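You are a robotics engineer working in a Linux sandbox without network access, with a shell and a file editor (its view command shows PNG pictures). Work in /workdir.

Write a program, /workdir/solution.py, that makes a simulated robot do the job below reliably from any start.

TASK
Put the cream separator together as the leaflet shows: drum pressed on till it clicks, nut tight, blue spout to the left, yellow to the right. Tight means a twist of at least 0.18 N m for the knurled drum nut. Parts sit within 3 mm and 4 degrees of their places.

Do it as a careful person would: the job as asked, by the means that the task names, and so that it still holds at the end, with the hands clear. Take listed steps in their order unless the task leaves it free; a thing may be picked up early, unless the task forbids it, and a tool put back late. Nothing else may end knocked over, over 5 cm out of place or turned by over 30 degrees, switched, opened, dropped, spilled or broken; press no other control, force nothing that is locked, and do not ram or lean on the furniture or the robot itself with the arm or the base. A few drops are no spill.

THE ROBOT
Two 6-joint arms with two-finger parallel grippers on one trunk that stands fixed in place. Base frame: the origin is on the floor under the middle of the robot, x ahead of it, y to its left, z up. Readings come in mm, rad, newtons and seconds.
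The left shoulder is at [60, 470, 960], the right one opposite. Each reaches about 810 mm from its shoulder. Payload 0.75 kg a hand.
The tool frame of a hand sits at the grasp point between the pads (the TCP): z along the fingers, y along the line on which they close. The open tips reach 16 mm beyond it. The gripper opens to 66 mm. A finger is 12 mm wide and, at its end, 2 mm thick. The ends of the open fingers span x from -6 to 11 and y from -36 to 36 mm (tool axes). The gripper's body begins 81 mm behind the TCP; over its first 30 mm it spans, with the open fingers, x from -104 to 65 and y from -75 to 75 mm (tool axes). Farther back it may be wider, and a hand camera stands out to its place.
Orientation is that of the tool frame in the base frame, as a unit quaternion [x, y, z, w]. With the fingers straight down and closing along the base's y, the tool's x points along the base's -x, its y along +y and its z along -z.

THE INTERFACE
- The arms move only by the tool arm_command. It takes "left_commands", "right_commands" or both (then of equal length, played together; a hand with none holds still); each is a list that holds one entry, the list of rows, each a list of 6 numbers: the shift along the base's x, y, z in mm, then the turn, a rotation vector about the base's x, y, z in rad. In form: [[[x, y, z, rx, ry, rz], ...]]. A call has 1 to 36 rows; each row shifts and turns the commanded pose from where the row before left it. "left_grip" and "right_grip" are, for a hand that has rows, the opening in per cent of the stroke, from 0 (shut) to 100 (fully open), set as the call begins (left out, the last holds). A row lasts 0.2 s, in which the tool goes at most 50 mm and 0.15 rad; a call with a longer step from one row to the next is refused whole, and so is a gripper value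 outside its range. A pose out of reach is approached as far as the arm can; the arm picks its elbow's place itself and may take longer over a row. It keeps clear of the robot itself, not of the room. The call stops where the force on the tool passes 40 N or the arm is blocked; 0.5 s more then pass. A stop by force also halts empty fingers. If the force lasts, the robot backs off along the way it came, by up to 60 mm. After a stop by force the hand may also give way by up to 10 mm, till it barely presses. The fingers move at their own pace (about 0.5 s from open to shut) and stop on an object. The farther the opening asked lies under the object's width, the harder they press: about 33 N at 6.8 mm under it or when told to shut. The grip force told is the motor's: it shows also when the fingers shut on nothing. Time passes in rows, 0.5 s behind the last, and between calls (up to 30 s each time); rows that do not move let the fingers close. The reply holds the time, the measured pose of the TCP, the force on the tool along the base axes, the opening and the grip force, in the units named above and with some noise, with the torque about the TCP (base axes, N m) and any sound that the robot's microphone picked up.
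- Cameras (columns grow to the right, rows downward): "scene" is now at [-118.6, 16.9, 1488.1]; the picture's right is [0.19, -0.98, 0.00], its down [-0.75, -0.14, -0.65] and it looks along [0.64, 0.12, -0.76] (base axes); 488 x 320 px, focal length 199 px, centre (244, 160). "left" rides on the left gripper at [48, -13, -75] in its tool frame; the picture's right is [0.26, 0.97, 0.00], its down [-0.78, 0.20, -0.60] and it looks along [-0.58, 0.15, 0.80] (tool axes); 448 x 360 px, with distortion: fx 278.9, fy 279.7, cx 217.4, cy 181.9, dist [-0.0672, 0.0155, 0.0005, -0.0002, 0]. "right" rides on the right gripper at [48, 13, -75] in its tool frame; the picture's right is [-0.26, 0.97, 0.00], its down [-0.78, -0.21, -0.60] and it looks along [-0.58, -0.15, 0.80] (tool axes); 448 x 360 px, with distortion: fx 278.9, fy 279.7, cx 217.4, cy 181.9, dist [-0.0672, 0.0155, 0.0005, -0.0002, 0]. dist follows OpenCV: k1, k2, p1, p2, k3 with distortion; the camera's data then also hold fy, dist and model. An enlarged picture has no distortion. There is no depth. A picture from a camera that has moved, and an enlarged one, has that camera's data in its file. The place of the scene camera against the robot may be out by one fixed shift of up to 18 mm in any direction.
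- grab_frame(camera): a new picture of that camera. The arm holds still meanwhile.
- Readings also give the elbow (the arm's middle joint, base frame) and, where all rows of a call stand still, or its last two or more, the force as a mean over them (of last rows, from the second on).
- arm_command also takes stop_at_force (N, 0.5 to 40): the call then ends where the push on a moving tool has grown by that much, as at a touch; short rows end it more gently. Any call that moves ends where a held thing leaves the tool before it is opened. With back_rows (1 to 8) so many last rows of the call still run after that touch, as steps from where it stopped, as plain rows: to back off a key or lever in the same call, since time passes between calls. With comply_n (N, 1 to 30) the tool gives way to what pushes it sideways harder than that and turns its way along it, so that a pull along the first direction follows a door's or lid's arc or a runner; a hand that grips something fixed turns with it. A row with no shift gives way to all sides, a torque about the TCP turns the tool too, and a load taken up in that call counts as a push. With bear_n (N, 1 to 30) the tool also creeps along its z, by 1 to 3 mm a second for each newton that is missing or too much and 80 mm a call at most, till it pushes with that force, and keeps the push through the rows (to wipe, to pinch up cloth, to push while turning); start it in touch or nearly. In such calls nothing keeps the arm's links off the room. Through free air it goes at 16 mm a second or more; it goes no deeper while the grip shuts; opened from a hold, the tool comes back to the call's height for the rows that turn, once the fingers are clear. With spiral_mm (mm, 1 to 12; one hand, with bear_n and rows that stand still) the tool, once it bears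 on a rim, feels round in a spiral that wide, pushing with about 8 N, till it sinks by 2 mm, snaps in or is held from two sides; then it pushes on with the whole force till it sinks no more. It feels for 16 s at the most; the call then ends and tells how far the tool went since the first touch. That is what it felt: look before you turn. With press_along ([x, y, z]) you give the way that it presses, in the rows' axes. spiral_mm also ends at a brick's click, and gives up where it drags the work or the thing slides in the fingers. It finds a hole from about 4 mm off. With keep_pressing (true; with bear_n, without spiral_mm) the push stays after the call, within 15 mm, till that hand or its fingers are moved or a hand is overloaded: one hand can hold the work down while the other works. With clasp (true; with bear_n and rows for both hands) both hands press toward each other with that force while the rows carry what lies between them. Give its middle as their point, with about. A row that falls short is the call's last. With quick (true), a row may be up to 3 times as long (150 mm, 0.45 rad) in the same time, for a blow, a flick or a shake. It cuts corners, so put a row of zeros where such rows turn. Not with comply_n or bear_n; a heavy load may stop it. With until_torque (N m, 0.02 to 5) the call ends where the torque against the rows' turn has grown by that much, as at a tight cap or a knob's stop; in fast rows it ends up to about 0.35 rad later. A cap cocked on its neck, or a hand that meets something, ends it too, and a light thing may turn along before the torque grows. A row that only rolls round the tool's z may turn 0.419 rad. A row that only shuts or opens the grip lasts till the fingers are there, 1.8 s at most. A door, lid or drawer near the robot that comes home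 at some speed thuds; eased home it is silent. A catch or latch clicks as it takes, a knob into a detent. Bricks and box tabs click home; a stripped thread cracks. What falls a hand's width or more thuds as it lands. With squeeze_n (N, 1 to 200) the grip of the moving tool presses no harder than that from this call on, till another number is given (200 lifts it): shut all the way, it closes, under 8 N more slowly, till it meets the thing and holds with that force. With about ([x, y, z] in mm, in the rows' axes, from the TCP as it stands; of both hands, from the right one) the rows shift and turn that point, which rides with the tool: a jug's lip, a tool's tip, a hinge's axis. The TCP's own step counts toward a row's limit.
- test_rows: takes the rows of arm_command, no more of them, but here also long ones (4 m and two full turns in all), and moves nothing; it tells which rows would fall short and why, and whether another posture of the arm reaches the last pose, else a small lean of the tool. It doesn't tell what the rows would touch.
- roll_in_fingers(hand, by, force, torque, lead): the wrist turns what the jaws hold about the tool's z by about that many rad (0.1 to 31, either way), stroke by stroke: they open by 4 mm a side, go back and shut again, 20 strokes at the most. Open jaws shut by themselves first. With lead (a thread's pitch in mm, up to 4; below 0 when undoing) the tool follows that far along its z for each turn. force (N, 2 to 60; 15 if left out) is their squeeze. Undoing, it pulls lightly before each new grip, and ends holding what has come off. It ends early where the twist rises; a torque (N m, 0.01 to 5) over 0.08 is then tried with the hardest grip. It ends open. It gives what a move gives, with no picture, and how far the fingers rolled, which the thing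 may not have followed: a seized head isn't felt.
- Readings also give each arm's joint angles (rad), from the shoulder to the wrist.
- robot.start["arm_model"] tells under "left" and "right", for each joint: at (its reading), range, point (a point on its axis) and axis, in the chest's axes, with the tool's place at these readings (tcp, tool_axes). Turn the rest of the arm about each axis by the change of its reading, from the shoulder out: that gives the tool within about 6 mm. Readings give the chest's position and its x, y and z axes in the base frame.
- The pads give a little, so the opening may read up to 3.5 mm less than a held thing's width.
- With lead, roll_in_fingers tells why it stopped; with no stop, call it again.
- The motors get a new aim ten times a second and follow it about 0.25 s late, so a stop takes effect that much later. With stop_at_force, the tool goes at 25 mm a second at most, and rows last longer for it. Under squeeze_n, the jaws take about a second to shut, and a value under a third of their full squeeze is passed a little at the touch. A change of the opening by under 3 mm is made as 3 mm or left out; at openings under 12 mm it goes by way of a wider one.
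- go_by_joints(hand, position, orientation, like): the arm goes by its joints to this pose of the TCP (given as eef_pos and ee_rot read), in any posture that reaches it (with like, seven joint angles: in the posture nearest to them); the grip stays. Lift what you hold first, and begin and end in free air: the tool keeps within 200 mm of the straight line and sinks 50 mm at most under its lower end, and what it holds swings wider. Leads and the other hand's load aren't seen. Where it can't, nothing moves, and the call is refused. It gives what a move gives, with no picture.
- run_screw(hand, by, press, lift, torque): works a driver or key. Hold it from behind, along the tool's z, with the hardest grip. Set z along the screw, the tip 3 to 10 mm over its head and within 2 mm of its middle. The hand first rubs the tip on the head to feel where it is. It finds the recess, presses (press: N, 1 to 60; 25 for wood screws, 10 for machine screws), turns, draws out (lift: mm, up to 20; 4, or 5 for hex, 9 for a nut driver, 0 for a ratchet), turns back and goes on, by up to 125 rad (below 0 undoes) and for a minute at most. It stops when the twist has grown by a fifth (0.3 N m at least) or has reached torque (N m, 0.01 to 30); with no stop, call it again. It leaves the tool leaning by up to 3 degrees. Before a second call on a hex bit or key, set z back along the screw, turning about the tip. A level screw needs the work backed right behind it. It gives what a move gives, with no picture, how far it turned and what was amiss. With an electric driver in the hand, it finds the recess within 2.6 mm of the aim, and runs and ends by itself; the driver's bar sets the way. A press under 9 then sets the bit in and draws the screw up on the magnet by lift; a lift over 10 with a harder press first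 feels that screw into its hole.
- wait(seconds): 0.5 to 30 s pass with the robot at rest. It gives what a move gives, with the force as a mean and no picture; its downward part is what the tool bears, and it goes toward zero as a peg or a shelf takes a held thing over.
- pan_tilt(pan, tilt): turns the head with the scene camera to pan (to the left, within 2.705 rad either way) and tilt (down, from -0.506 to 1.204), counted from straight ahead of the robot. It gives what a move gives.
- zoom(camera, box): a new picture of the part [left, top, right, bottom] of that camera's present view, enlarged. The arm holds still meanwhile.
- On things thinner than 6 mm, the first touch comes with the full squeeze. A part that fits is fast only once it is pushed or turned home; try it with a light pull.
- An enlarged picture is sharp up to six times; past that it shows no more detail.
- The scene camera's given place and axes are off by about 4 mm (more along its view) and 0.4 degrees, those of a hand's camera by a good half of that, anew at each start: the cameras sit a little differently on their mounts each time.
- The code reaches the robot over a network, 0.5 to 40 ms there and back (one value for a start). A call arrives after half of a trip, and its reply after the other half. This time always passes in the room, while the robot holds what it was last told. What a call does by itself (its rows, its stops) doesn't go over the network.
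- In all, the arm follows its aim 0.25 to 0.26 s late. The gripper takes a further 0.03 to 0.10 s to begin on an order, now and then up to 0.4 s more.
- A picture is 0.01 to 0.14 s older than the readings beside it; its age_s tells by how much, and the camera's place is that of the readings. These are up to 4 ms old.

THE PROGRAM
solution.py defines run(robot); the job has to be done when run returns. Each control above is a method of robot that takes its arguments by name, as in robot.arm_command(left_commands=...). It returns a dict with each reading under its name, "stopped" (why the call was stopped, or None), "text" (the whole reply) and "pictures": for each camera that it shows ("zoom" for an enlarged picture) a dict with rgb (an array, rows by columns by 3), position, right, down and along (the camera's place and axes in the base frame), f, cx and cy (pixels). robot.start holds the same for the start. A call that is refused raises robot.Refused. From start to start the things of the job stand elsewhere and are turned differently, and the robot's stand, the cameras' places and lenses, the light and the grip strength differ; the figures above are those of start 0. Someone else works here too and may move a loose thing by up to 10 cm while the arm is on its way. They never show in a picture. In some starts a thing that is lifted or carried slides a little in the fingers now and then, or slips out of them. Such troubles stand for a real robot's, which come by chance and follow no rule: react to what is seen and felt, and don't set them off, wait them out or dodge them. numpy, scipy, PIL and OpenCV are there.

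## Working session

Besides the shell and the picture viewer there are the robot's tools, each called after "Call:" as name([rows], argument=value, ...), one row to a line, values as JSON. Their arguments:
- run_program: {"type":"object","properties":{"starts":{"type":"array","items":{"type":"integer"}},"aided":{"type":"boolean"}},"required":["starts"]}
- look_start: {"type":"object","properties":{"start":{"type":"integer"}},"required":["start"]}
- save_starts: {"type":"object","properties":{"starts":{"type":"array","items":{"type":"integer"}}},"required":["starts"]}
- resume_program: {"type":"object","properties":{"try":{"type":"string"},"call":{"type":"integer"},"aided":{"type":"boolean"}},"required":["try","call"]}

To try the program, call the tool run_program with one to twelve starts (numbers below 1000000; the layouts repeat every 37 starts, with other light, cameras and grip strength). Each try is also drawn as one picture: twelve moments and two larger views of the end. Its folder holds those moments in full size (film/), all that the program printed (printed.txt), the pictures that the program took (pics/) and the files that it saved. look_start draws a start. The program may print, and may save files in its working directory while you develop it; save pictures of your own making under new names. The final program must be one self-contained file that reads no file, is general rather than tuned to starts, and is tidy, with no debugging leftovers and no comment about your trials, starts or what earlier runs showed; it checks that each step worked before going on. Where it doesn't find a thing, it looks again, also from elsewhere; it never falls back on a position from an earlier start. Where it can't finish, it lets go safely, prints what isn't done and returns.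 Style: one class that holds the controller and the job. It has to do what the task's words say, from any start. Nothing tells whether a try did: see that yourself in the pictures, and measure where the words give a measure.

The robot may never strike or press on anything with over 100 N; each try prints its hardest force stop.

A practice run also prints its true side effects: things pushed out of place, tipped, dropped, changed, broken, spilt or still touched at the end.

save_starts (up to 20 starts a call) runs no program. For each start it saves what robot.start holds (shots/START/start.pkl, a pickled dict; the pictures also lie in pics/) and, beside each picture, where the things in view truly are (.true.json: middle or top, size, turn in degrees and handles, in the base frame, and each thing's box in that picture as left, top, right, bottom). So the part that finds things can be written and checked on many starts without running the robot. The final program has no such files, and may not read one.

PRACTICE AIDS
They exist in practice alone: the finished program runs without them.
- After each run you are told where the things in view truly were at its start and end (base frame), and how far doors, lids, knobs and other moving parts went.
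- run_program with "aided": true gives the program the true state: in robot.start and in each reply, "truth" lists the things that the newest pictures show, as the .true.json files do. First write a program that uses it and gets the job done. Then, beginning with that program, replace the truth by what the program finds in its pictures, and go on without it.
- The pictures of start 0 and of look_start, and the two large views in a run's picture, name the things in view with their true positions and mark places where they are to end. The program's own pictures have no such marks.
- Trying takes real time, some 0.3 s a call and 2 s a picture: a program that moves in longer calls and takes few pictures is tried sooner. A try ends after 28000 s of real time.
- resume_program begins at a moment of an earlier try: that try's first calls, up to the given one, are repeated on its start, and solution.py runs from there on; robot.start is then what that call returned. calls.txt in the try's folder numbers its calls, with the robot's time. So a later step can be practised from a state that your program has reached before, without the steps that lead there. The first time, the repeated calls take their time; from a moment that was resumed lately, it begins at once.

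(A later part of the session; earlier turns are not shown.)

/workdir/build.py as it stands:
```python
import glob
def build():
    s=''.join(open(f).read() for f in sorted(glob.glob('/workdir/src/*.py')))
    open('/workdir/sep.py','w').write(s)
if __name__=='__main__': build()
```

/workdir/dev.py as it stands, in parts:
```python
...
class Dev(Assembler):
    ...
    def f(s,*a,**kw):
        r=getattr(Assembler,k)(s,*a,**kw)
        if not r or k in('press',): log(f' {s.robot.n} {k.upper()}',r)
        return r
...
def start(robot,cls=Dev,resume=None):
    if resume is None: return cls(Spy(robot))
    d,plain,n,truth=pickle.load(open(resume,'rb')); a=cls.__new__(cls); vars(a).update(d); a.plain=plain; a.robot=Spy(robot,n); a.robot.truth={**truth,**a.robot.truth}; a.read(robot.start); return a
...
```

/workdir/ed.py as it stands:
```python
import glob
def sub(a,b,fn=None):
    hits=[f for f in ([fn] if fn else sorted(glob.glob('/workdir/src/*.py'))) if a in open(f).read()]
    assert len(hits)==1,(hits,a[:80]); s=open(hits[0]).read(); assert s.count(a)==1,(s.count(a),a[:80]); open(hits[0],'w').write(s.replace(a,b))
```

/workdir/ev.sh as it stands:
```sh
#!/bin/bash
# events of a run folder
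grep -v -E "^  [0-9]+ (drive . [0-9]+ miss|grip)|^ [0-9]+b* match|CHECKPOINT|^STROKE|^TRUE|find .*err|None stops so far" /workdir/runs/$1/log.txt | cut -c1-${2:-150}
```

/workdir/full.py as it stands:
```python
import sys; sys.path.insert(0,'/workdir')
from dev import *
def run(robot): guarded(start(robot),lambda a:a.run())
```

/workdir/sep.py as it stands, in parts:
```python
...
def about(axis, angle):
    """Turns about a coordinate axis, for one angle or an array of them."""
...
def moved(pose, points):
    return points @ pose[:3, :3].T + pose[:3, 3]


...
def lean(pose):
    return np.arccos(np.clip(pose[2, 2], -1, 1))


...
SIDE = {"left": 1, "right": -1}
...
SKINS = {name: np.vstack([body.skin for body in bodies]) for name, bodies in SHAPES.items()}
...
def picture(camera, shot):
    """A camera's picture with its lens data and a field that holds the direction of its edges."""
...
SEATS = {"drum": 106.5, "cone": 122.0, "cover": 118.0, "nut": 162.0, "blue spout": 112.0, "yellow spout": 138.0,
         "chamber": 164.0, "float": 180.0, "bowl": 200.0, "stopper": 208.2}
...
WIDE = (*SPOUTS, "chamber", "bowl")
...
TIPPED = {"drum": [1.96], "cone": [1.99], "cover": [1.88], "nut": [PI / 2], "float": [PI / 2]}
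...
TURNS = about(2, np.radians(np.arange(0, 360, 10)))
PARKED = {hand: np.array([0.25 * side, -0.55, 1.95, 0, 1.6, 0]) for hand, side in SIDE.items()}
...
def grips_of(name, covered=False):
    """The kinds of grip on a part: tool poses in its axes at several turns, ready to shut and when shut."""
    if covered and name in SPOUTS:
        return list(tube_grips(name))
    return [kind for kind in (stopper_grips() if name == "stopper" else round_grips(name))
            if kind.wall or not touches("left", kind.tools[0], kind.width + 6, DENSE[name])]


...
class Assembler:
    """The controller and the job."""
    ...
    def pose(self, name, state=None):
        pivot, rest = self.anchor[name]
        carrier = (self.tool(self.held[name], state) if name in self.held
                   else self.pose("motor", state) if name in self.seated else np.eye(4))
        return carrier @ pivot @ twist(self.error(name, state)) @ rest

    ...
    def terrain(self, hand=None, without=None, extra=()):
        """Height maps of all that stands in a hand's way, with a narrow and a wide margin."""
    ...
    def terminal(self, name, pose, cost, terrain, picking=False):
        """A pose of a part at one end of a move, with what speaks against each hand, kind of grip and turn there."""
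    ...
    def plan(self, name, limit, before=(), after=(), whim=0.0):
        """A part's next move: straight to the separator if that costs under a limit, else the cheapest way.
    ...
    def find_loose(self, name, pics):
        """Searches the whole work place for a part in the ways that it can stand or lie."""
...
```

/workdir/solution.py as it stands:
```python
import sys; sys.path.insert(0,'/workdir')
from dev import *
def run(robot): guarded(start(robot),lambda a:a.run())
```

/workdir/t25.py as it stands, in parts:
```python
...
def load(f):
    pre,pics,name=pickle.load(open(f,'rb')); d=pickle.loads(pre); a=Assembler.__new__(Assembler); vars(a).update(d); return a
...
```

```bash
cd /workdir; cp -r src old/src_043; cat > t31.py <<'E'
from t25 import *
import json,glob
def shot(f):
    d=json.load(open(f[:-4]+'.json')); d['rgb']=np.array(Image.open(f).convert('RGB')); return d
def overview(fs):
    t=[shot(f) for f in fs]
    return picture('scene',{**t[0],'rgb':np.vstack([np.hstack([x['rgb'] for x in t[:3]]),np.hstack([x['rgb'] for x in t[3:]])])})
if __name__=='__main__':
    a=load('runs/043_start83/ov/0190.pkl'); a.q={h:PARKED[h] for h in SIDE}
    o=overview([f'runs/043_start83/pics/{i}_zoom.png' for i in range(204,210)])
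    t=time.time(); e=a.find_loose('cover',[o]); print(e,time.time()-t)
    if e: P=a.pose('cover'); print(P, np.degrees(lean(P)), moved(P,SKINS['cover'])[:,2].min(), (P-a.pose('motor'))[:3,3]); print(a.plan('cover',DIRECT))
    t=time.time(); e=a.find_loose('nut',[o]); print(e,time.time()-t)
E
PYTHONPATH=. python - <<'E'
from ed import sub
sub('''            ways += [TURNS[::2] @ about(0, tilt) for tilt in TIPPED.get(name, [])]
''','''            ways += [TURNS[::2] @ about(0, tilt) for tilt in (*PROPPED, *TIPPED.get(name, []))]
''')
sub('''DIRECT = 11.0''','''PROPPED = (0.25, 0.5)                   # how a part may lean when it has fallen on another one
DIRECT = 11.0''')
E
python build.py; OMP_NUM_THREADS=1 python t31.py; grep -a "cover\|nut" runs/043_start83/log.txt | tail -3
```

```text
3.8399121610645914 9.402355432510376
[[  -0.5    -0.87   -0.05  455.55]
 [   0.84   -0.5     0.22 -117.13]
 [  -0.21    0.07    0.97  763.98]
 [   0.      0.      0.      1.  ]] 12.956453033030453 757.4606283348481 [-72.55 -95.41   5.98]
namespace(name='cover', hand='right', kind=namespace(tools=array([[[-0.87,  0.  ,  0.5 , -1.19],
        [ 0.  ,  1.  ,  0.  ,  0.  ],
        [-0.5 ,  0.  , -0.87, 48.36],
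        [ 0.  ,  0.  ,  0.  ,  1.  ]],

       [[-0.85, -0.17,  0.49, -1.17],
        [-0.15,  0.98,  0.09, -0.21],
        [-0.5 ,  0.  , -0.87, 48.36],
        [ 0.  ,  0.  ,  0.  ,  1.  ]],

       [[-0.81, -0.34,  0.47, -1.12],
        [-0.3 ,  0.94,  0.17, -0.41],
        [-0.5 ,  0.  , -0.87, 48.36],
        [ 0.  ,  0.  ,  0.  ,  1.  ]],

       [[-0.75, -0.5 ,  0.43, -1.03],
        [-0.43,  0.87,  0.25, -0.6 ],
        [-0.5 ,  0.  , -0.87, 48.36],
        [ 0.  ,  0.  ,  0.  ,  1.  ]],

       [[-0.66, -0.64,  0.38, -0.91],
        [-0.56,  0.77,  0.32, -0.77],
        [-0.5 ,  0.  , -0.87, 48.36],
        [ 0.  ,  0.  ,  0.  ,  1.  ]],

       [[-0.56, -0.77,  0.32, -0.77],
        [-0.66,  0.64,  0.38, -0.91],
        [-0.5 ,  0.  , -0.87, 48.36],
        [ 0.  ,  0.  ,  0.  ,  1.  ]],

       [[-0.43, -0.87,  0.25, -0.6 ],
        [-0.75,  0.5 ,  0.43, -1.03],
        [-0.5 ,  0.  , -0.87, 48.36],
        [ 0.  ,  0.  ,  0.  ,  1.  ]],

       [[-0.3 , -0.94,  0.17, -0.41],
        [-0.81,  0.34,  0.47, -1.12],
        [-0.5 ,  0.  , -0.87, 48.36],
        [ 0.  ,  0.  ,  0.  ,  1.  ]],

       [[-0.15, -0.98,  0.09, -0.21],
        [-0.85,  0.17,  0.49, -1.17],
        [-0.5 ,  0.  , -0.87, 48.36],
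        [ 0.  ,  0.  ,  0.  ,  1.  ]],

       [[-0.  , -1.  ,  0.  , -0.  ],
        [-0.87,  0.  ,  0.5 , -1.19],
        [-0.5 ,  0.  , -0.87, 48.36],
        [ 0.  ,  0.  ,  0.  ,  1.  ]],

       [[ 0.15, -0.98, -0.09,  0.21],
        [-0.85, -0.17,  0.49, -1.17],
        [-0.5 ,  0.  , -0.87, 48.36],
        [ 0.  ,  0.  ,  0.  ,  1.  ]],

       [[ 0.3 , -0.94, -0.17,  0.41],
        [-0.81, -0.34,  0.47, -1.12],
        [-0.5 ,  0.  , -0.87, 48.36],
        [ 0.  ,  0.  ,  0.  ,  1.  ]],

       [[ 0.43, -0.87, -0.25,  0.6 ],
        [-0.75, -0.5 ,  0.43, -1.03],
        [-0.5 ,  0.  , -0.87, 48.36],
        [ 0.  ,  0.  ,  0.  ,  1.  ]],

       [[ 0.56, -0.77, -0.32,  0.77],
        [-0.66, -0.64,  0.38, -0.91],
        [-0.5 ,  0.  , -0.87, 48.36],
        [ 0.  ,  0.  ,  0.  ,  1.  ]],

       [[ 0.66, -0.64, -0.38,  0.91],
        [-0.56, -0.77,  0.32, -0.77],
        [-0.5 ,  0.  , -0.87, 48.36],
        [ 0.  ,  0.  ,  0.  ,  1.  ]],

       [[ 0.75, -0.5 , -0.43,  1.03],
        [-0.43, -0.87,  0.25, -0.6 ],
        [-0.5 ,  0.  , -0.87, 48.36],
        [ 0.  ,  0.  ,  0.  ,  1.  ]],

       [[ 0.81, -0.34, -0.47,  1.12],
        [-0.3 , -0.94,  0.17, -0.41],
        [-0.5 ,  0.  , -0.87, 48.36],
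        [ 0.  ,  0.  ,  0.  ,  1.  ]],

       [[ 0.85, -0.17, -0.49,  1.17],
        [-0.15, -0.98,  0.09, -0.21],
        [-0.5 ,  0.  , -0.87, 48.36],
        [ 0.  ,  0.  ,  0.  ,  1.  ]],

       [[ 0.87, -0.  , -0.5 ,  1.19],
        [-0.  , -1.  ,  0.  , -0.  ],
        [-0.5 ,  0.  , -0.87, 48.36],
        [ 0.  ,  0.  ,  0.  ,  1.  ]],

       [[ 0.85,  0.17, -0.49,  1.17],
        [ 0.15, -0.98, -0.09,  0.21],
        [-0.5 ,  0.  , -0.87, 48.36],
        [ 0.  ,  0.  ,  0.  ,  1.  ]],

       [[ 0.81,  0.34, -0.47,  1.12],
        [ 0.3 , -0.94, -0.17,  0.41],
        [-0.5 ,  0.  , -0.87, 48.36],
        [ 0.  ,  0.  ,  0.  ,  1.  ]],

       [[ 0.75,  0.5 , -0.43,  1.03],
        [ 0.43, -0.87, -0.25,  0.6 ],
        [-0.5 ,  0.  , -0.87, 48.36],
        [ 0.  ,  0.  ,  0.  ,  1.  ]],

       [[ 0.66,  0.64, -0.38,  0.91],
        [ 0.56, -0.77, -0.32,  0.77],
        [-0.5 ,  0.  , -0.87, 48.36],
        [ 0.  ,  0.  ,  0.  ,  1.  ]],

       [[ 0.56,  0.77, -0.32,  0.77],
        [ 0.66, -0.64, -0.38,  0.91],
        [-0.5 ,  0.  , -0.87, 48.36],
        [ 0.  ,  0.  ,  0.  ,  1.  ]],

       [[ 0.43,  0.87, -0.25,  0.6 ],
        [ 0.75, -0.5 , -0.43,  1.03],
        [-0.5 ,  0.  , -0.87, 48.36],
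        [ 0.  ,  0.  ,  0.  ,  1.  ]],

       [[ 0.3 ,  0.94, -0.17,  0.41],
        [ 0.81, -0.34, -0.47,  1.12],
        [-0.5 ,  0.  , -0.87, 48.36],
        [ 0.  ,  0.  ,  0.  ,  1.  ]],

       [[ 0.15,  0.98, -0.09,  0.21],
        [ 0.85, -0.17, -0.49,  1.17],
        [-0.5 ,  0.  , -0.87, 48.36],
        [ 0.  ,  0.  ,  0.  ,  1.  ]],

       [[ 0.  ,  1.  , -0.  ,  0.  ],
        [ 0.87, -0.  , -0.5 ,  1.19],
        [-0.5 ,  0.  , -0.87, 48.36],
        [ 0.  ,  0.  ,  0.  ,  1.  ]],

       [[-0.15,  0.98,  0.09, -0.21],
        [ 0.85,  0.17, -0.49,  1.17],
        [-0.5 ,  0.  , -0.87, 48.36],
        [ 0.  ,  0.  ,  0.  ,  1.  ]],

       [[-0.3 ,  0.94,  0.17, -0.41],
        [ 0.81,  0.34, -0.47,  1.12],
        [-0.5 ,  0.  , -0.87, 48.36],
        [ 0.  ,  0.  ,  0.  ,  1.  ]],

       [[-0.43,  0.87,  0.25, -0.6 ],
        [ 0.75,  0.5 , -0.43,  1.03],
        [-0.5 ,  0.  , -0.87, 48.36],
        [ 0.  ,  0.  ,  0.  ,  1.  ]],

       [[-0.56,  0.77,  0.32, -0.77],
        [ 0.66,  0.64, -0.38,  0.91],
        [-0.5 ,  0.  , -0.87, 48.36],
        [ 0.  ,  0.  ,  0.  ,  1.  ]],

       [[-0.66,  0.64,  0.38, -0.91],
        [ 0.56,  0.77, -0.32,  0.77],
        [-0.5 ,  0.  , -0.87, 48.36],
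        [ 0.  ,  0.  ,  0.  ,  1.  ]],

       [[-0.75,  0.5 ,  0.43, -1.03],
        [ 0.43,  0.87, -0.25,  0.6 ],
        [-0.5 ,  0.  , -0.87, 48.36],
        [ 0.  ,  0.  ,  0.  ,  1.  ]],

       [[-0.81,  0.34,  0.47, -1.12],
        [ 0.3 ,  0.94, -0.17,  0.41],
        [-0.5 ,  0.  , -0.87, 48.36],
        [ 0.  ,  0.  ,  0.  ,  1.  ]],

       [[-0.85,  0.17,  0.49, -1.17],
        [ 0.15,  0.98, -0.09,  0.21],
        [-0.5 ,  0.  , -0.87, 48.36],
        [ 0.  ,  0.  ,  0.  ,  1.  ]]]), ready=array([[[-0.87,  0.  ,  0.5 , -1.19],
        [ 0.  ,  1.  ,  0.  ,  0.  ],
        [-0.5 ,  0.  , -0.87, 48.36],
        [ 0.  ,  0.  ,  0.  ,  1.  ]],

       [[-0.85, -0.17,  0.49, -1.17],
        [-0.15,  0.98,  0.09, -0.21],
        [-0.5 ,  0.  , -0.87, 48.36],
        [ 0.  ,  0.  ,  0.  ,  1.  ]],

       [[-0.81, -0.34,  0.47, -1.12],
        [-0.3 ,  0.94,  0.17, -0.41],
        [-0.5 ,  0.  , -0.87, 48.36],
        [ 0.  ,  0.  ,  0.  ,  1.  ]],

       [[-0.75, -0.5 ,  0.43, -1.03],
        [-0.43,  0.87,  0.25, -0.6 ],
        [-0.5 ,  0.  , -0.87, 48.36],
        [ 0.  ,  0.  ,  0.  ,  1.  ]],

       [[-0.66, -0.64,  0.38, -0.91],
        [-0.56,  0.77,  0.32, -0.77],
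        [-0.5 ,  0.  , -0.87, 48.36],
        [ 0.  ,  0.  ,  0.  ,  1.  ]],

       [[-0.56, -0.77,  0.32, -0.77],
        [-0.66,  0.64,  0.38, -0.91],
        [-0.5 ,  0.  , -0.87, 48.36],
        [ 0.  ,  0.  ,  0.  ,  1.  ]],

       [[-0.43, -0.87,  0.25, -0.6 ],
        [-0.75,  0.5 ,  0.43, -1.03],
        [-0.5 ,  0.  , -0.87, 48.36],
        [ 0.  ,  0.  ,  0.  ,  1.  ]],

       [[-0.3 , -0.94,  0.17, -0.41],
        [-0.81,  0.34,  0.47, -1.12],
        [-0.5 ,  0.  , -0.87, 48.36],
        [ 0.  ,  0.  ,  0.  ,  1.  ]],

       [[-0.15, -0.98,  0.09, -0.21],
        [-0.85,  0.17,  0.49, -1.17],
        [-0.5 ,  0.  , -0.87, 48.36],
        [ 0.  ,  0.  ,  0.  ,  1.  ]],

       [[-0.  , -1.  ,  0.  , -0.  ],
        [-0.87,  0.  ,  0.5 , -1.19],
        [-0.5 ,  0.  , -0.87, 48.36],
        [ 0.  ,  0.  ,  0.  ,  1.  ]],

       [[ 0.15, -0.98, -0.09,  0.21],
        [-0.85, -0.17,  0.49, -1.17],
        [-0.5 ,  0.  , -0.87, 48.36],
        [ 0.  ,  0.  ,  0.  ,  1.  ]],

       [[ 0.3 , -0.94, -0.17,  0.41],
        [-0.81, -0.34,  0.47, -1.12],
        [-0.5 ,  0.  , -0.87, 48.36],
        [ 0.  ,  0.  ,  0.  ,  1.  ]],

       [[ 0.43, -0.87, -0.25,  0.6 ],
        [-0.75, -0.5 ,  0.43, -1.03],
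        [-0.5 ,  0.  , -0.87, 48.36],
        [ 0.  ,  0.  ,  0.  ,  1.  ]],

       [[ 0.56, -0.77, -0.32,  0.77],
        [-0.66, -0.64,  0.38, -0.91],
        [-0.5 ,  0.  , -0.87, 48.36],
        [ 0.  ,  0.  ,  0.  ,  1.  ]],

       [[ 0.66, -0.64, -0.38,  0.91],
        [-0.56, -0.77,  0.32, -0.77],
        [-0.5 ,  0.  , -0.87, 48.36],
        [ 0.  ,  0.  ,  0.  ,  1.  ]],

       [[ 0.75, -0.5 , -0.43,  1.03],
        [-0.43, -0.87,  0.25, -0.6 ],
        [-0.5 ,  0.  , -0.87, 48.36],
        [ 0.  ,  0.  ,  0.  ,  1.  ]],

       [[ 0.81, -0.34, -0.47,  1.12],
        [-0.3 , -0.94,  0.17, -0.41],
        [-0.5 ,  0.  , -0.87, 48.36],
        [ 0.  ,  0.  ,  0.  ,  1.  ]],

       [[ 0.85, -0.17, -0.49,  1.17],
        [-0.15, -0.98,  0.09, -0.21],
        [-0.5 ,  0.  , -0.87, 48.36],
        [ 0.  ,  0.  ,  0.  ,  1.  ]],

       [[ 0.87, -0.  , -0.5 ,  1.19],
        [-0.  , -1.  ,  0.  , -0.  ],
        [-0.5 ,  0.  , -0.87, 48.36],
        [ 0.  ,  0.  ,  0.  ,  1.  ]],

       [[ 0.85,  0.17, -0.49,  1.17],
        [ 0.15, -0.98, -0.09,  0.21],
        [-0.5 ,  0.  , -0.87, 48.36],
        [ 0.  ,  0.  ,  0.  ,  1.  ]],

       [[ 0.81,  0.34, -0.47,  1.12],
        [ 0.3 , -0.94, -0.17,  0.41],
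        [-0.5 ,  0.  , -0.87, 48.36],
        [ 0.  ,  0.  ,  0.  ,  1.  ]],

       [[ 0.75,  0.5 , -0.43,  1.03],
        [ 0.43, -0.87, -0.25,  0.6 ],
        [-0.5 ,  0.  , -0.87, 48.36],
        [ 0.  ,  0.  ,  0.  ,  1.  ]],

       [[ 0.66,  0.64, -0.38,  0.91],
        [ 0.56, -0.77, -0.32,  0.77],
        [-0.5 ,  0.  , -0.87, 48.36],
        [ 0.  ,  0.  ,  0.  ,  1.  ]],

       [[ 0.56,  0.77, -0.32,  0.77],
        [ 0.66, -0.64, -0.38,  0.91],
        [-0.5 ,  0.  , -0.87, 48.36],
        [ 0.  ,  0.  ,  0.  ,  1.  ]],

       [[ 0.43,  0.87, -0.25,  0.6 ],
        [ 0.75, -0.5 , -0.43,  1.03],
        [-0.5 ,  0.  , -0.87, 48.36],
        [ 0.  ,  0.  ,  0.  ,  1.  ]],

       [[ 0.3 ,  0.94, -0.17,  0.41],
        [ 0.81, -0.34, -0.47,  1.12],
        [-0.5 ,  0.  , -0.87, 48.36],
        [ 0.  ,  0.  ,  0.  ,  1.  ]],

       [[ 0.15,  0.98, -0.09,  0.21],
        [ 0.85, -0.17, -0.49,  1.17],
        [-0.5 ,  0.  , -0.87, 48.36],
        [ 0.  ,  0.  ,  0.  ,  1.  ]],

       [[ 0.  ,  1.  , -0.  ,  0.  ],
        [ 0.87, -0.  , -0.5 ,  1.19],
        [-0.5 ,  0.  , -0.87, 48.36],
        [ 0.  ,  0.  ,  0.  ,  1.  ]],

       [[-0.15,  0.98,  0.09, -0.21],
        [ 0.85,  0.17, -0.49,  1.17],
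        [-0.5 ,  0.  , -0.87, 48.36],
        [ 0.  ,  0.  ,  0.  ,  1.  ]],

       [[-0.3 ,  0.94,  0.17, -0.41],
        [ 0.81,  0.34, -0.47,  1.12],
        [-0.5 ,  0.  , -0.87, 48.36],
        [ 0.  ,  0.  ,  0.  ,  1.  ]],

       [[-0.43,  0.87,  0.25, -0.6 ],
        [ 0.75,  0.5 , -0.43,  1.03],
        [-0.5 ,  0.  , -0.87, 48.36],
        [ 0.  ,  0.  ,  0.  ,  1.  ]],

       [[-0.56,  0.77,  0.32, -0.77],
        [ 0.66,  0.64, -0.38,  0.91],
        [-0.5 ,  0.  , -0.87, 48.36],
        [ 0.  ,  0.  ,  0.  ,  1.  ]],

       [[-0.66,  0.64,  0.38, -0.91],
        [ 0.56,  0.77, -0.32,  0.77],
        [-0.5 ,  0.  , -0.87, 48.36],
        [ 0.  ,  0.  ,  0.  ,  1.  ]],

       [[-0.75,  0.5 ,  0.43, -1.03],
        [ 0.43,  0.87, -0.25,  0.6 ],
        [-0.5 ,  0.  , -0.87, 48.36],
        [ 0.  ,  0.  ,  0.  ,  1.  ]],

       [[-0.81,  0.34,  0.47, -1.12],
        [ 0.3 ,  0.94, -0.17,  0.41],
        [-0.5 ,  0.  , -0.87, 48.36],
        [ 0.  ,  0.  ,  0.  ,  1.  ]],

       [[-0.85,  0.17,  0.49, -1.17],
        [ 0.15,  0.98, -0.09,  0.21],
        [-0.5 ,  0.  , -0.87, 48.36],
        [ 0.  ,  0.  ,  0.  ,  1.  ]]]), width=34.6, opening=53, wall=0, slewed=False, cost=np.float64(0.41123351671205655)), start=array([[  -0.5 ,   -0.87,   -0.05,  455.55],
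       [   0.84,   -0.5 ,    0.22, -117.13],
       [  -0.21,    0.07,    0.97,  763.98],
       [   0.  ,    0.  ,    0.  ,    1.  ]]), hold=array([[-0.43,  0.87,  0.25, -0.6 ],
       [ 0.75,  0.5 , -0.43,  1.03],
       [-0.5 ,  0.  , -0.87, 48.36],
       [ 0.  ,  0.  ,  0.  ,  1.  ]]), tool=array([[-0.43,  0.87,  0.25, -0.6 ],
       [ 0.75,  0.5 , -0.43,  1.03],
       [-0.5 ,  0.  , -0.87, 48.36],
       [ 0.  ,  0.  ,  0.  ,  1.  ]]), final=True, cost=np.float64(0.5359652206314085), watched=True, goal=array([[ -0.17,  -0.98,  -0.  , 528.14],
       [  0.98,  -0.17,  -0.  , -21.77],
       [  0.  ,  -0.  ,   1.  , 876.  ],
       [  0.  ,   0.  ,   0.  ,   1.  ]]))
0.0 0.3316504955291748
 260 find cover 0.0 2s  
 263 find cover 0.0 2s  
 266 find cover 0.0 2s  
```

```bash
cd /workdir; sed -i "s/print(a.plan('cover',DIRECT))/m=a.plan('cover',DIRECT); print(m.cost,m.final)/" t31.py; sed -i 's/^for k in sorted(D).*/for k in sorted(D): v=np.array(D[k]); print(k,len(v),v.mean(0).round(1),v.std(0).round(1),np.sort(v[:,0]).round(0) if len(v)<25 else "")/' t30.py; OMP_NUM_THREADS=1 python t30.py; python - <<'E'
from sep import *
for name in WIDE:
  for k in grips_of(name)[::2]:
    if k.wall: print(name, round(np.degrees(np.arccos(-k.tools[0][2,2]))), k.tools[0][:3,3].round(1),end='; ')
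  print()
E
```

```text
('blue spout', 0) 23 [-0.9  0.1 -0.1  0.2  0.1] [2.4 0.2 2.7 0.8 0.3] [-4. -4. -4. -3. -3. -3. -3. -3. -3. -3. -2. -2. -2.  0.  1.  1.  2.  2.  2.  2.  2.  2.  3.]
('blue spout', 15) 5 [ 0.9 -0.  -0.1  0.3 -0.5] [0.5 0.2 0.4 0.2 0.2] [0. 1. 1. 1. 1.]
('blue spout', 23) 14 [ 2.4  0.1 -1.2  0.6 -0.7] [1.5 0.2 1.4 0.8 1. ] [1. 1. 1. 2. 2. 2. 2. 2. 2. 2. 2. 3. 5. 6.]
('blue spout', 30) 3 [ 4.5 -0.2  0.2  0.1 -0.3] [0.5 0.3 0.4 0.1 0.1] [4. 4. 5.]
('blue spout', 45) 1 [ 4.1  0.4 -4.5  1.7  0.2] [0. 0. 0. 0. 0.] [4.]
('bowl', 0) 5 [ 1.5 -0.1 -2.3  0.1 -1.1] [4.9 0.1 2.  0.7 0.2] [-5. -3.  2.  6.  7.]
('bowl', 8) 5 [-2.   0.  -1.8 -0.2 -1.2] [4.5 0.2 0.5 0.4 0.2] [-6. -4. -4. -3.  7.]
('bowl', 15) 2 [ 4.8  0.1 -0.   0.1 -0.6] [3.7 0.1 0.9 0.1 0.7] [1. 8.]
('bowl', 23) 3 [6.9 0.2 1.  0.2 0.5] [0.5 0.3 0.8 0.1 0.4] [6. 7. 8.]
('bowl', 30) 6 [ 3.6 -0.1 -1.3  0.  -0.7] [2.  0.6 4.4 0.2 2.2] [1. 2. 2. 3. 5. 7.]
('bowl', 38) 11 [ 0.9  0.  -0.9 -0.2 -0.4] [2.2 0.4 1.8 0.3 1.3] [-3. -3. -1. -0.  0.  1.  2.  3.  3.  3.  4.]
('bowl', 45) 7 [-3.7  0.6 -0.7 -1.4  0. ] [1.2 0.4 1.  1.4 0.2] [-5. -5. -4. -4. -3. -2. -2.]
('chamber', 0) 1 [-3.2  0.2  1.1 -0.1  0.4] [0. 0. 0. 0. 0.] [-3.]
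('chamber', 8) 2 [ 1.8  0.4 -1.8 -2.4 -0.5] [2.6 0.  2.3 2.  0.3] [-1.  4.]
('chamber', 15) 3 [ 1.9  0.3 -0.7 -0.1 -0.9] [0.3 0.3 0.7 0.2 0.2] [2. 2. 2.]
('chamber', 23) 4 [ 4.4  0.2 -0.4 -0.1  0.1] [1.5 0.1 1.3 0.4 0.9] [2. 5. 5. 6.]
('chamber', 30) 8 [ 4.8  0.2  0.4 -0.4  0.9] [1.  0.1 0.9 1.5 0.6] [3. 3. 5. 5. 5. 5. 5. 6.]
('chamber', 38) 9 [ 3.4  0.2  0.7 -0.4  0.7] [1.  0.3 1.  0.6 0.9] [2. 2. 3. 3. 3. 3. 4. 5. 5.]
('chamber', 45) 1 [ 0.3  0.1  0.4 -0.   0.3] [0. 0. 0. 0. 0.] [0.]
('yellow spout', 0) 2 [-3.1  0.1 -0.8  0.6  0.5] [1.  0.2 0.8 0.1 0. ] [-4. -2.]
('yellow spout', 8) 1 [ 2.1  0.3 -0.3  0.3  0.5] [0. 0. 0. 0. 0.] [2.]
('yellow spout', 15) 1 [ 2.4  0.  -0.1 -0.1 -0.3] [0. 0. 0. 0. 0.] [2.]
('yellow spout', 23) 3 [4.2 0.2 0.1 0.2 0.6] [1.9 0.2 1.7 0.1 1.4] [1. 5. 6.]
('yellow spout', 45) 1 [ 2.1  0.7  3.2 -0.1  2.5] [0. 0. 0. 0. 0.] [2.]
blue spout 0 [ 2.3 58.5 31. ]; blue spout 8 [ 2.5 58.5 31.9]; blue spout 15 [ 2.9 58.5 32.5]; blue spout 23 [ 2.5 58.5 32.8]; blue spout 30 [ 2.  58.5 32.9]; blue spout 38 [ 1.  58.5 32.6]; blue spout 45 [-0.  58.5 32. ]; blue spout 52 [-1.  58.5 31.1]; blue spout 60 [-2.  58.5 29.9]; blue spout 68 [-3.  58.5 28.5]; 
yellow spout 0 [ 2.3 58.5 31. ]; yellow spout 8 [ 2.5 58.5 31.9]; yellow spout 15 [ 2.9 58.5 32.5]; yellow spout 23 [ 2.5 58.5 32.8]; yellow spout 30 [ 2.  58.5 32.9]; yellow spout 38 [ 1.  58.5 32.6]; yellow spout 45 [-0.  58.5 32. ]; yellow spout 52 [-1.  58.5 31.1]; yellow spout 60 [-2.  58.5 29.9]; yellow spout 68 [-3.  58.5 28.5]; 
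chamber 0 [ 2.1 58.6 38. ]; chamber 8 [ 2.9 58.6 38.9]; chamber 15 [ 3.4 58.6 39.5]; chamber 23 [ 3.  58.6 39.8]; chamber 30 [ 2.  58.6 39.9]; chamber 38 [ 1.  58.6 39.6]; chamber 45 [-0.  58.6 39. ]; chamber 52 [-1.  58.6 38.1]; chamber 60 [-2.  58.6 36.9]; chamber 68 [-3.  58.6 35.5]; 
bowl 0 [ 2. 90. 73.]; bowl 8 [ 2.6 90.  73.9]; bowl 15 [ 3.2 90.  74.5]; bowl 23 [ 3.  90.  74.8]; bowl 30 [ 2.  90.  74.9]; bowl 38 [ 1.  90.  74.6]; bowl 45 [-0. 90. 74.]; bowl 52 [-1.  90.  73.1]; bowl 60 [-2.  90.  71.9]; bowl 68 [-3.  90.  70.5]; 
```

```bash
cd /workdir; PYTHONPATH=. python - <<'E'
from ed import sub
sub('''            reach = pad[pad[:, 2] < pad[:, 2].min() + top - floor, 0]
            middle = (reach.min() + reach.max()) / 2 if radius else reach.mean()
''','''            touching = pad[pad[:, 2] < pad[:, 2].min() + top - floor]
            middle = np.interp(tilt, *WALL_BEARING) if radius else touching[:, 0].mean()
''')
sub('''TIGHT_FITS = {''','''WALL_BEARING = ((0, 0.5, 0.8), (-4.5, 2.4, -1.0))      # by the tool's tilt, how far ahead of the TCP a wall is gripped
TIGHT_FITS = {''')
E
python build.py; for d in runs/04[013]_*; do echo $d $(grep -a "^TRU " $d/log.txt | tail -1 | cut -c1-220) '|' $(grep -a "^EST" $d/log.txt | tail -1 | sed 's/.*sto/sto/') '|' $(grep -a "PLAN stopper" $d/log.txt | tail -1 | cut -c13-60); done
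```

```text
runs/040_start41 TRU blu[0. 0.]180/886 yel[-1. 1.]0/912 cha[-2. 1.]-127/943 flo[-1. 1.]56/949 bow[-2. 0.]-20/1000 sto[-2. 0.]-90/1018 motor [516.0, -27.0] -90.0 | sto[-0.6 -0.7]90.4 | left w44 tilt 55->55 final True cost 5.2 0.3s
runs/040_start43 TRU blu[-1. 0.]-180/886 yel[-2. 0.]0/912 cha[-1. 0.]-7/943 flo[-1. -1.]26/949 bow[-1. 1.]-4/1000 sto[-1. 1.]91/1018 motor [565.0, -75.0] -90.0 | sto[0.3 1.3]91.2 | right w44 tilt 65->65 final True cost 3.6 0.3s
runs/040_start44 TRU blu[-2. 0.]-180/886 yel[-1. 0.]1/912 cha[-2. 0.]66/943 flo[-3. 0.]37/949 bow[-3. 0.]-88/1000 sto[-3. 0.]-91/1018 motor [566.0, -125.0] -90.0 | sto[-1.7 -0.1]90.1 | right w44 tilt 55->55 final True cost 3.3 0.2s
runs/040_start45 TRU blu[-1. 0.]180/886 yel[-2. 0.]-1/912 cha[-2. 0.]136/943 flo[-2. -1.]-168/949 bow[-2. -1.]161/1000 sto[-2. 0.]89/1018 motor [516.0, -25.0] -90.0 | sto[ 0.3 -0.5]89.9 | right w12 tilt 55->55 final True cost 2.1 0.3s
runs/040_start47 | | right w44 tilt 70->70 final True cost 7.9 0.3s
runs/040_start48 TRU blu[0. 0.]-180/886 yel[0. 0.]1/912 cha[0. 1.]-101/943 flo[-1. 1.]-92/949 bow[1. 0.]-50/1000 sto[0. 0.]90/1018 motor [516.0, -26.0] -90.0 | sto[1.7 0.6]90.8 | left w44 tilt 55->55 final True cost 6.6 0.3s
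runs/041_start50 TRU blu[0. 1.]180/886 yel[-2. 0.]-1/912 cha[-1. 0.]-128/943 flo[0. 0.]-157/949 bow[-1. 0.]27/1000 sto[-1. 0.]-90/1018 motor [515.0, -26.0] -90.0 | sto[-0.5 -0.2]90.2 | right w12 tilt 55->55 final True cost 2.4 0.4s
runs/041_start52 TRU blu[0. 1.]-180/886 yel[0. 0.]1/912 cha[1. 1.]101/943 flo[1. 1.]-162/949 bow[0. 0.]-45/1000 sto[0. 0.]90/1018 motor [515.0, -25.0] -90.0 | sto[-0.1 0.3]-89.4 | right w12 tilt 60->60 final True cost 2.6 0.3s
runs/041_start55 TRU blu[0. 0.]-180/886 yel[0. 1.]0/912 cha[1. 1.]-92/943 flo[1. 1.]-101/949 bow[1. 1.]54/1000 sto[0. 1.]90/1018 motor [515.0, -25.0] -90.0 | sto[0.6 1.2]90.2 | left w12 tilt 65->65 final True cost 3.4 0.3s
runs/041_start60 TRU blu[ 1. -1.]178/886 yel[-1. -1.]-1/912 cha[-1. 1.]-110/943 flo[-1. 0.]-53/949 bow[-1. 1.]-143/1000 sto[-1. 0.]90/1018 motor [515.0, -24.0] -90.0 | sto[-1.5 0.5]89.8 | left w44 tilt 55->55 final True cost 5.3 0.3s
runs/041_start63 TRU blu[-1. 1.]180/886 yel[-2. 1.]0/912 cha[-2. 0.]-110/943 flo[-1. -1.]-165/949 bow[-1. -1.]161/1000 sto[-1. -1.]90/1018 motor [516.0, -25.0] -90.0 | sto[-0.5 -0.8]90.1 | left w44 tilt 70->70 final True cost 5.9 0.4s
runs/041_start64 TRU blu[-1. 1.]-180/886 yel[0. 0.]1/912 cha[-1. -1.]-60/943 flo[ 0. -1.]-148/949 bow[0. 1.]-60/1000 sto[-1. 0.]-90/1018 motor [515.0, -25.0] -89.0 | sto[-0.3 1. ]90.1 | left w12 tilt 65->65 final True cost 5.1 0.4s
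runs/041_start65 TRU blu[0. 1.]180/886 yel[1. 0.]1/912 cha[0. 1.]-35/943 flo[-1. 1.]-68/949 bow[0. 2.]-144/1000 sto[0. 2.]-74/1018 motor [565.0, -75.0] -90.0 | sto[-0.5 1.1]106.5 | right w44 tilt 58->60 final True cost 2.2 0.4s
runs/041_start66 | | None
runs/041_start67 | | left w44 tilt 55->55 final False cost 15.4 1.9s
runs/041_start69 TRU blu[1. 0.]178/886 yel[0. 0.]0/912 cha[0. 0.]-28/943 flo[ 1. -1.]37/949 bow[0. 0.]-93/1000 sto[0. 0.]91/1018 motor [515.0, 27.0] -90.0 | sto[ 0.5 -0.1]91.4 | left w44 tilt 65->65 final True cost 3.8 0.4s
runs/043_start102 TRU blu[1. 1.]180/886 yel[0. 0.]0/912 cha[-1. 0.]-37/943 flo[ 0. -1.]-43/949 bow[-1. -1.]-151/1000 sto[-2. 0.]-91/1018 motor [565.0, -77.0] -90.0 | sto[-0.4 -0.8]89.8 | right w44 tilt 55->55 final True cost 2.7 0.3s
runs/043_start103 TRU blu[1. 0.]-180/886 yel[0. 0.]0/912 cha[1. 1.]-101/943 flo[1. 1.]114/949 bow[2. 0.]-51/1000 sto[2. 0.]91/1018 motor [465.0, -76.0] -90.0 | sto[ 1.2 -0. ]90.7 | left w44 tilt 65->65 final True cost 7.1 0.6s
runs/043_start104 TRU blu[2. 1.]179/886 yel[0. 2.]-1/912 cha[0. 1.]-101/943 flo[2. 1.]61/949 bow[0. 0.]134/1000 sto[0. 0.]92/1018 motor [513.0, -124.0] -90.0 | sto[-0. -0.4]91.0 | right w44 tilt 35->35 final True cost 1.0 0.3s
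runs/043_start70 TRU blu[1. 1.]180/886 yel[1. 0.]0/912 cha[1. 1.]-25/943 flo[0. 1.]162/949 bow[1. 1.]-119/1000 sto[1. 2.]-91/1018 motor [565.0, -75.0] -90.0 | sto[1.2 1. ]-90.6 | right w44 tilt 55->55 final True cost 2.7 0.3s
runs/043_start72 TRU blu[0. 2.]-180/886 yel[1. 2.]2/912 cha[-1. 2.]-107/943 flo[1. 4.]94/949 bow[-1. 1.]179/1000 sto[-1. 2.]-91/1018 motor [516.0, -75.0] -90.0 | sto[-0.5 1. ]89.6 | right w12 tilt 80->80 final True cost 11.8 1.8s
runs/043_start73 TRU blu[0. 1.]180/886 yel[-1. 1.]0/912 cha[-1. 0.]-110/943 flo[-1. 1.]162/949 bow[0. 0.]-171/1000 sto[0. 0.]90/1018 motor [516.0, -26.0] -90.0 | sto[ 1. -0.7]89.6 | left w12 tilt 65->65 final True cost 5.9 0.3s
runs/043_start75 TRU blu[-1. 0.]180/886 yel[0. 0.]0/912 cha[-1. 1.]-125/943 flo[ 0. -1.]22/949 bow[0. 0.]-179/1000 sto[0. 1.]90/1018 motor [514.0, -124.0] -90.0 | sto[-0.5 0.7]90.2 | right w12 tilt 40->40 final True cost 1.1 0.3s
runs/043_start77 TRU blu[-1. 0.]180/886 yel[-1. 1.]0/912 cha[-1. 0.]-43/943 flo[1. 1.]-174/949 bow[-1. 0.]-122/1000 sto[-1. 0.]91/1018 motor [516.0, -75.0] -90.0 | sto[-0.7 -0.1]91.1 | left w12 tilt 80->80 final True cost 8.3 0.3s
runs/043_start79 TRU blu[ 0. -1.]179/886 yel[0. 0.]1/912 cha[0. 0.]109/943 flo[0. 0.]59/949 bow[-1. 0.]-110/1000 sto[-1. -1.]-90/1018 motor [566.0, -123.0] -90.0 | sto[-0.3 0.1]90.8 | right w44 tilt 45->45 final True cost 1.4 0.3s
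runs/043_start83 | | left w12 tilt 65->65 final True cost 4.9 1.6s
runs/043_start94 TRU blu[-2. 0.]-179/886 yel[0. 0.]0/912 cha[-1. 0.]-89/943 flo[-3. 0.]-160/949 bow[-1. -1.]-171/1000 sto[-1. 0.]-130/1018 motor [616.0, -25.0] -90.0 | sto[-0.4 -0.8]49.7 | left w44 tilt 65->65 final True cost 15.6 1.9s
runs/043_start95 TRU blu[0. 0.]-179/886 yel[ 2. -1.]2/912 cha[ 1. -1.]-101/943 flo[ 2. -1.]111/949 bow[ 1. -1.]163/1000 sto[1. 0.]-88/1018 motor [516.0, -25.0] -90.0 | sto[ 2.2 -0.2]92.7 | right w12 tilt 65->65 final True cost 2.5 0.3s
```

```bash
cd /workdir; ./ev.sh 043_start94 | tail -22; ls runs/043_start94/*.pkl; cat > t32.py <<'E'
from t25 import *
import glob
def loadck(f):
    d,plain,n,truth=pickle.load(open(f,'rb')); a=Assembler.__new__(Assembler); vars(a).update(d); a.plain=plain; return a
def show(m):
    if m is None: return print(None)
    f=lambda T:np.degrees(np.arccos(-T[2,2]))
    print(m.hand,'w',m.kind.width,'tilt %.0f %.0f'%(f(m.start@m.tool),f(m.goal@m.hold)),'final',m.final,'cost %.1f'%m.cost,'goal yaw %.0f'%np.degrees(yaw(m.goal)),m.goal[:3,3].round())
if __name__=='__main__':
  for f in sorted(glob.glob('runs/043_start94/ck_sto*.pkl')):
    a=loadck(f); print(f,a.pose('stopper')[:3,3].round(),np.degrees(yaw(a.pose('stopper'))).round(),a.pose('motor')[:3,3].round()); show(a.plan('stopper',DIRECT))
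    g=Assembler.goals
    a.goals=lambda n:[(p,c) for p,c in g(a,n) if c==0]
    show(a.plan('stopper',DIRECT))
    t=a.terrain(without='stopper')
    for p,c in g(a,'stopper')[:18]:
        e=a.terminal('stopper',p,0,t); print(np.degrees(yaw(p)).round(),e.costs.min((1,2)).round(1),end=' ')
E
OMP_NUM_THREADS=1 python t32.py
```

```text
PLAN bowl left w4 tilt 0->0 final False cost 11.0 0.6s
TRANSFER bowl True 
PLAN bowl right w4 tilt 45->45 final True cost 3.1 0.1s
 1101 SETTLE False
 1106 SETTLE False
 1111 SETTLE False
 1116 ALIGN False
 1116 INSERT False
 1119 PUT_BACK None
TRANSFER bowl False 
PLAN bowl right w4 tilt 45->45 final True cost 4.6 0.1s
 1146 SETTLE False
TRANSFER bowl True [0.79 0.01 0.04 0.  ]
PLAN bowl right w4 tilt 45->45 final True cost 4.2 0.2s
TRANSFER bowl True [0.09 0.03 0.13 0.  ]
PLAN stopper left w44 tilt 65->65 final True cost 15.6 1.9s
 1289 PRESS True
TRANSFER stopper True [0.72 0.16 0.21 0.  ]
INSPECT []
EST blu[-0.9 -0.6]-179.4 yel[-0.1 -0.5]0.3 cha[-0.8 -0.7] flo[ 1.1 -2.4] bow[ 0. -1.] sto[-0.4 -0.8]49.7
TRU blu[-2.  0.]-179/886 yel[0. 0.]0/912 cha[-1.  0.]-89/943 flo[-3.  0.]-160/949 bow[-1. -1.]-171/1000 sto[-1.  0.]-130/1018 motor [616.0, -25.0] -90
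END calls 1325 real 3431s sim 1494s cpu 98s {'grab_frame': (158, 83), 'zoom': (434, 214), 'arm_command': (714, 2951), 'pan_tilt': (1, 1), 'wait': (18,
runs/043_start94/ck_blu711.pkl
runs/043_start94/ck_blu746.pkl
runs/043_start94/ck_bow1040.pkl
runs/043_start94/ck_bow1069.pkl
runs/043_start94/ck_bow1130.pkl
runs/043_start94/ck_bow1194.pkl
runs/043_start94/ck_cha869.pkl
runs/043_start94/ck_cha898.pkl
runs/043_start94/ck_con89.pkl
runs/043_start94/ck_cov137.pkl
runs/043_start94/ck_dru36.pkl
runs/043_start94/ck_flo1002.pkl
runs/043_start94/ck_flo958.pkl
runs/043_start94/ck_nut200.pkl
runs/043_start94/ck_right.pkl
runs/043_start94/ck_sto1245.pkl
runs/043_start94/ck_tighten.pkl
runs/043_start94/ck_yel803.pkl
runs/043_start94/rec.pkl
runs/043_start94/ck_sto1245.pkl [632. 151. 758.] 2.0 [620. -32. 758.]
left w 44 tilt 65 65 final True cost 15.6 goal yaw 50 [620. -33. 966.]
left w 12 tilt 30 30 final False cost 15.1 goal yaw 0 [428. -32. 758.]
90.0 [2.5 2. ] 100.0 [2.5 1.8] 110.0 [2.4 1.2] 120.0 [1.6 0.8] 130.0 [1.4 0.8] 140.0 [1.4 0.9] 150.0 [1.4 1.3] 160.0 [1.8 2. ] 170.0 [2.5 2. ] -180.0 [2.5 2. ] -170.0 [2.5 1.6] -160.0 [2.5 1. ] -150.0 [1.9 0.6] -140.0 [1.6 0.5] -130.0 [1.7 0.7] -120.0 [1.6 1.1] -110.0 [2.  1.8] -100.0 [2.5 2. ] 
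```

```bash
cd /workdir; grep -a "ASTRAY" runs/0[34]*/log.txt | cut -c1-140 | head -60
```

```text
runs/032_start39/log.txt: 829 ASTRAY ['stopper'] []
runs/032_start39/log.txt: 837 ASTRAY ['stopper'] []
runs/032_start42/log.txt: 88 ASTRAY ['cone'] []
runs/032_start42/log.txt: 95 ASTRAY ['cone'] []
runs/032_start42/log.txt: 113 ASTRAY ['cone'] []
runs/032_start42/log.txt: 120 ASTRAY ['cone'] []
runs/032_start42/log.txt: 547 ASTRAY ['blue spout'] []
runs/032_start42/log.txt: 554 ASTRAY ['blue spout'] []
runs/032_start57/log.txt: 30 ASTRAY ['nut'] []
runs/032_start57/log.txt: 36 ASTRAY ['nut'] []
runs/032_start57/log.txt: 1409 ASTRAY ['motor'] [('mot', np.float64(0.2), 99)]
runs/032_start57/log.txt: 1417 ASTRAY ['motor'] [('mot', np.float64(0.19), 125)]
runs/032_start57/log.txt: 1565 ASTRAY ['motor'] [('mot', np.float64(0.16), 67)]
runs/032_start57/log.txt: 1573 ASTRAY ['motor'] [('mot', np.float64(0.26), 119)]
runs/032_start57/log.txt: 1653 ASTRAY ['motor'] [('mot', np.float64(0.06), 39)]
runs/032_start57/log.txt: 1661 ASTRAY ['motor'] [('mot', np.float64(0.23), 121)]
runs/032_start68/log.txt: 30 ASTRAY ['nut'] []
runs/032_start68/log.txt: 36 ASTRAY ['nut'] []
runs/033_start39/log.txt: 1279 ASTRAY ['motor'] [('mot', np.float64(0.26), 125)]
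runs/033_start39/log.txt: 1287 ASTRAY ['motor'] [('mot', np.float64(0.27), 125)]
runs/033_start39/log.txt: 1367 ASTRAY ['motor'] [('mot', np.float64(0.24), 125)]
runs/033_start39/log.txt: 1375 ASTRAY ['motor'] [('mot', np.float64(0.24), 125)]
runs/035_start53/log.txt: 63 ASTRAY ['stopper'] []
runs/035_start53/log.txt: 70 ASTRAY ['stopper'] []
runs/035_start53/log.txt: 724 ASTRAY ['bowl'] []
runs/035_start53/log.txt: 731 ASTRAY ['bowl'] []
runs/035_start54/log.txt: 60 ASTRAY ['drum'] []
runs/035_start54/log.txt: 67 ASTRAY ['drum'] []
runs/035_start62/log.txt: 876 ASTRAY ['motor'] [('mot', np.float64(0.3), 115)]
runs/035_start62/log.txt: 884 ASTRAY ['motor'] [('mot', np.float64(0.28), 115)]
runs/035_start62/log.txt: 913 ASTRAY ['motor'] [('mot', np.float64(0.24), 74)]
runs/035_start62/log.txt: 964 ASTRAY ['stopper'] []
runs/035_start62/log.txt: 971 ASTRAY ['motor', 'stopper'] [('mot', np.float64(0.29), 115)]
runs/036_start57/log.txt: 46 ASTRAY ['blue spout'] []
runs/036_start57/log.txt: 53 ASTRAY ['blue spout'] []
runs/038_start56/log.txt: 61 ASTRAY ['drum'] []
runs/038_start56/log.txt: 68 ASTRAY ['drum'] []
runs/038_start58/log.txt: 586 ASTRAY ['float'] [('flo', np.float64(0.27), 77)]
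runs/038_start58/log.txt: 592 ASTRAY ['float'] [('flo', np.float64(0.26), 77)]
runs/038_start61/log.txt: 46 ASTRAY ['drum'] []
runs/038_start61/log.txt: 53 ASTRAY ['drum'] []
runs/039_start58/log.txt: 519 ASTRAY ['float'] [('flo', np.float64(0.26), 77)]
runs/039_start58/log.txt: 525 ASTRAY ['float'] [('flo', np.float64(0.26), 77)]
runs/040_start41/log.txt: 623 ASTRAY ['float'] [('flo', np.float64(0.25), 77)]
runs/040_start41/log.txt: 629 ASTRAY ['float'] [('flo', np.float64(0.25), 77)]
runs/040_start44/log.txt: 838 ASTRAY ['stopper'] []
runs/040_start44/log.txt: 846 ASTRAY ['stopper'] []
runs/040_start47/log.txt: 812 ASTRAY ['float'] []
runs/040_start47/log.txt: 820 ASTRAY ['float'] []
runs/040_start48/log.txt: 557 ASTRAY ['float'] [('flo', np.float64(0.3), 91)]
runs/040_start48/log.txt: 621 ASTRAY ['float'] [('flo', np.float64(0.29), 91)]
runs/041_start55/log.txt: 626 ASTRAY ['yellow spout'] []
runs/041_start55/log.txt: 633 ASTRAY ['yellow spout'] []
runs/041_start66/log.txt: 671 ASTRAY ['bowl'] []
runs/041_start66/log.txt: 678 ASTRAY ['bowl'] []
runs/041_start66/log.txt: 797 ASTRAY ['stopper'] []
runs/041_start66/log.txt: 805 ASTRAY ['stopper'] []
runs/041_start67/log.txt: 557 ASTRAY ['blue spout'] []
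runs/041_start67/log.txt: 564 ASTRAY ['blue spout'] []
runs/041_start67/log.txt: 782 ASTRAY ['bowl'] []
```

```bash
cd /workdir; PYTHONPATH=. python - <<'E'
from ed import sub
sub('0 if i % 18 == 0 else 12)','0 if i % 18 == 0 else 20)')
E
python build.py; diff -r old/src_043 src; cp full.py solution.py; OMP_NUM_THREADS=1 python t32.py | head -3; OMP_NUM_THREADS=1 python - <<'E'
from sep import *
for name in SEATS: print(name,len(grips_of(name)))
E
ls runs | tail -3
```

```text
diff -r old/src_043/d_consts.py src/d_consts.py
19a20
> WALL_BEARING = ((0, 0.5, 0.8), (-4.5, 2.4, -1.0))      # by the tool's tilt, how far ahead of the TCP a wall is gripped
34a36
> PROPPED = (0.25, 0.5)                   # how a part may lean when it has fallen on another one
77,78c79,80
<             reach = pad[pad[:, 2] < pad[:, 2].min() + top - floor, 0]
<             middle = (reach.min() + reach.max()) / 2 if radius else reach.mean()
---
>             touching = pad[pad[:, 2] < pad[:, 2].min() + top - floor]
>             middle = np.interp(tilt, *WALL_BEARING) if radius else touching[:, 0].mean()
diff -r old/src_043/i_plan.py src/i_plan.py
17c17
<             return [(seat @ turn, 0 if i % 18 == 0 else 12) for i, turn in enumerate(TURNS)]
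---
>             return [(seat @ turn, 0 if i % 18 == 0 else 20) for i, turn in enumerate(TURNS)]
diff -r old/src_043/j_look.py src/j_look.py
152c152
<             ways += [TURNS[::2] @ about(0, tilt) for tilt in TIPPED.get(name, [])]
---
>             ways += [TURNS[::2] @ about(0, tilt) for tilt in (*PROPPED, *TIPPED.get(name, []))]
runs/043_start94/ck_sto1245.pkl [632. 151. 758.] 2.0 [620. -32. 758.]
left w 12 tilt 30 30 final False cost 16.3 goal yaw 100 [428. 148. 758.]
left w 12 tilt 30 30 final False cost 15.1 goal yaw 0 [428. -32. 758.]
drum 11
cone 12
cover 15
nut 16
blue spout 20
yellow spout 26
chamber 20
float 19
bowl 20
stopper 1918
043_start83
043_start94
043_start95
```

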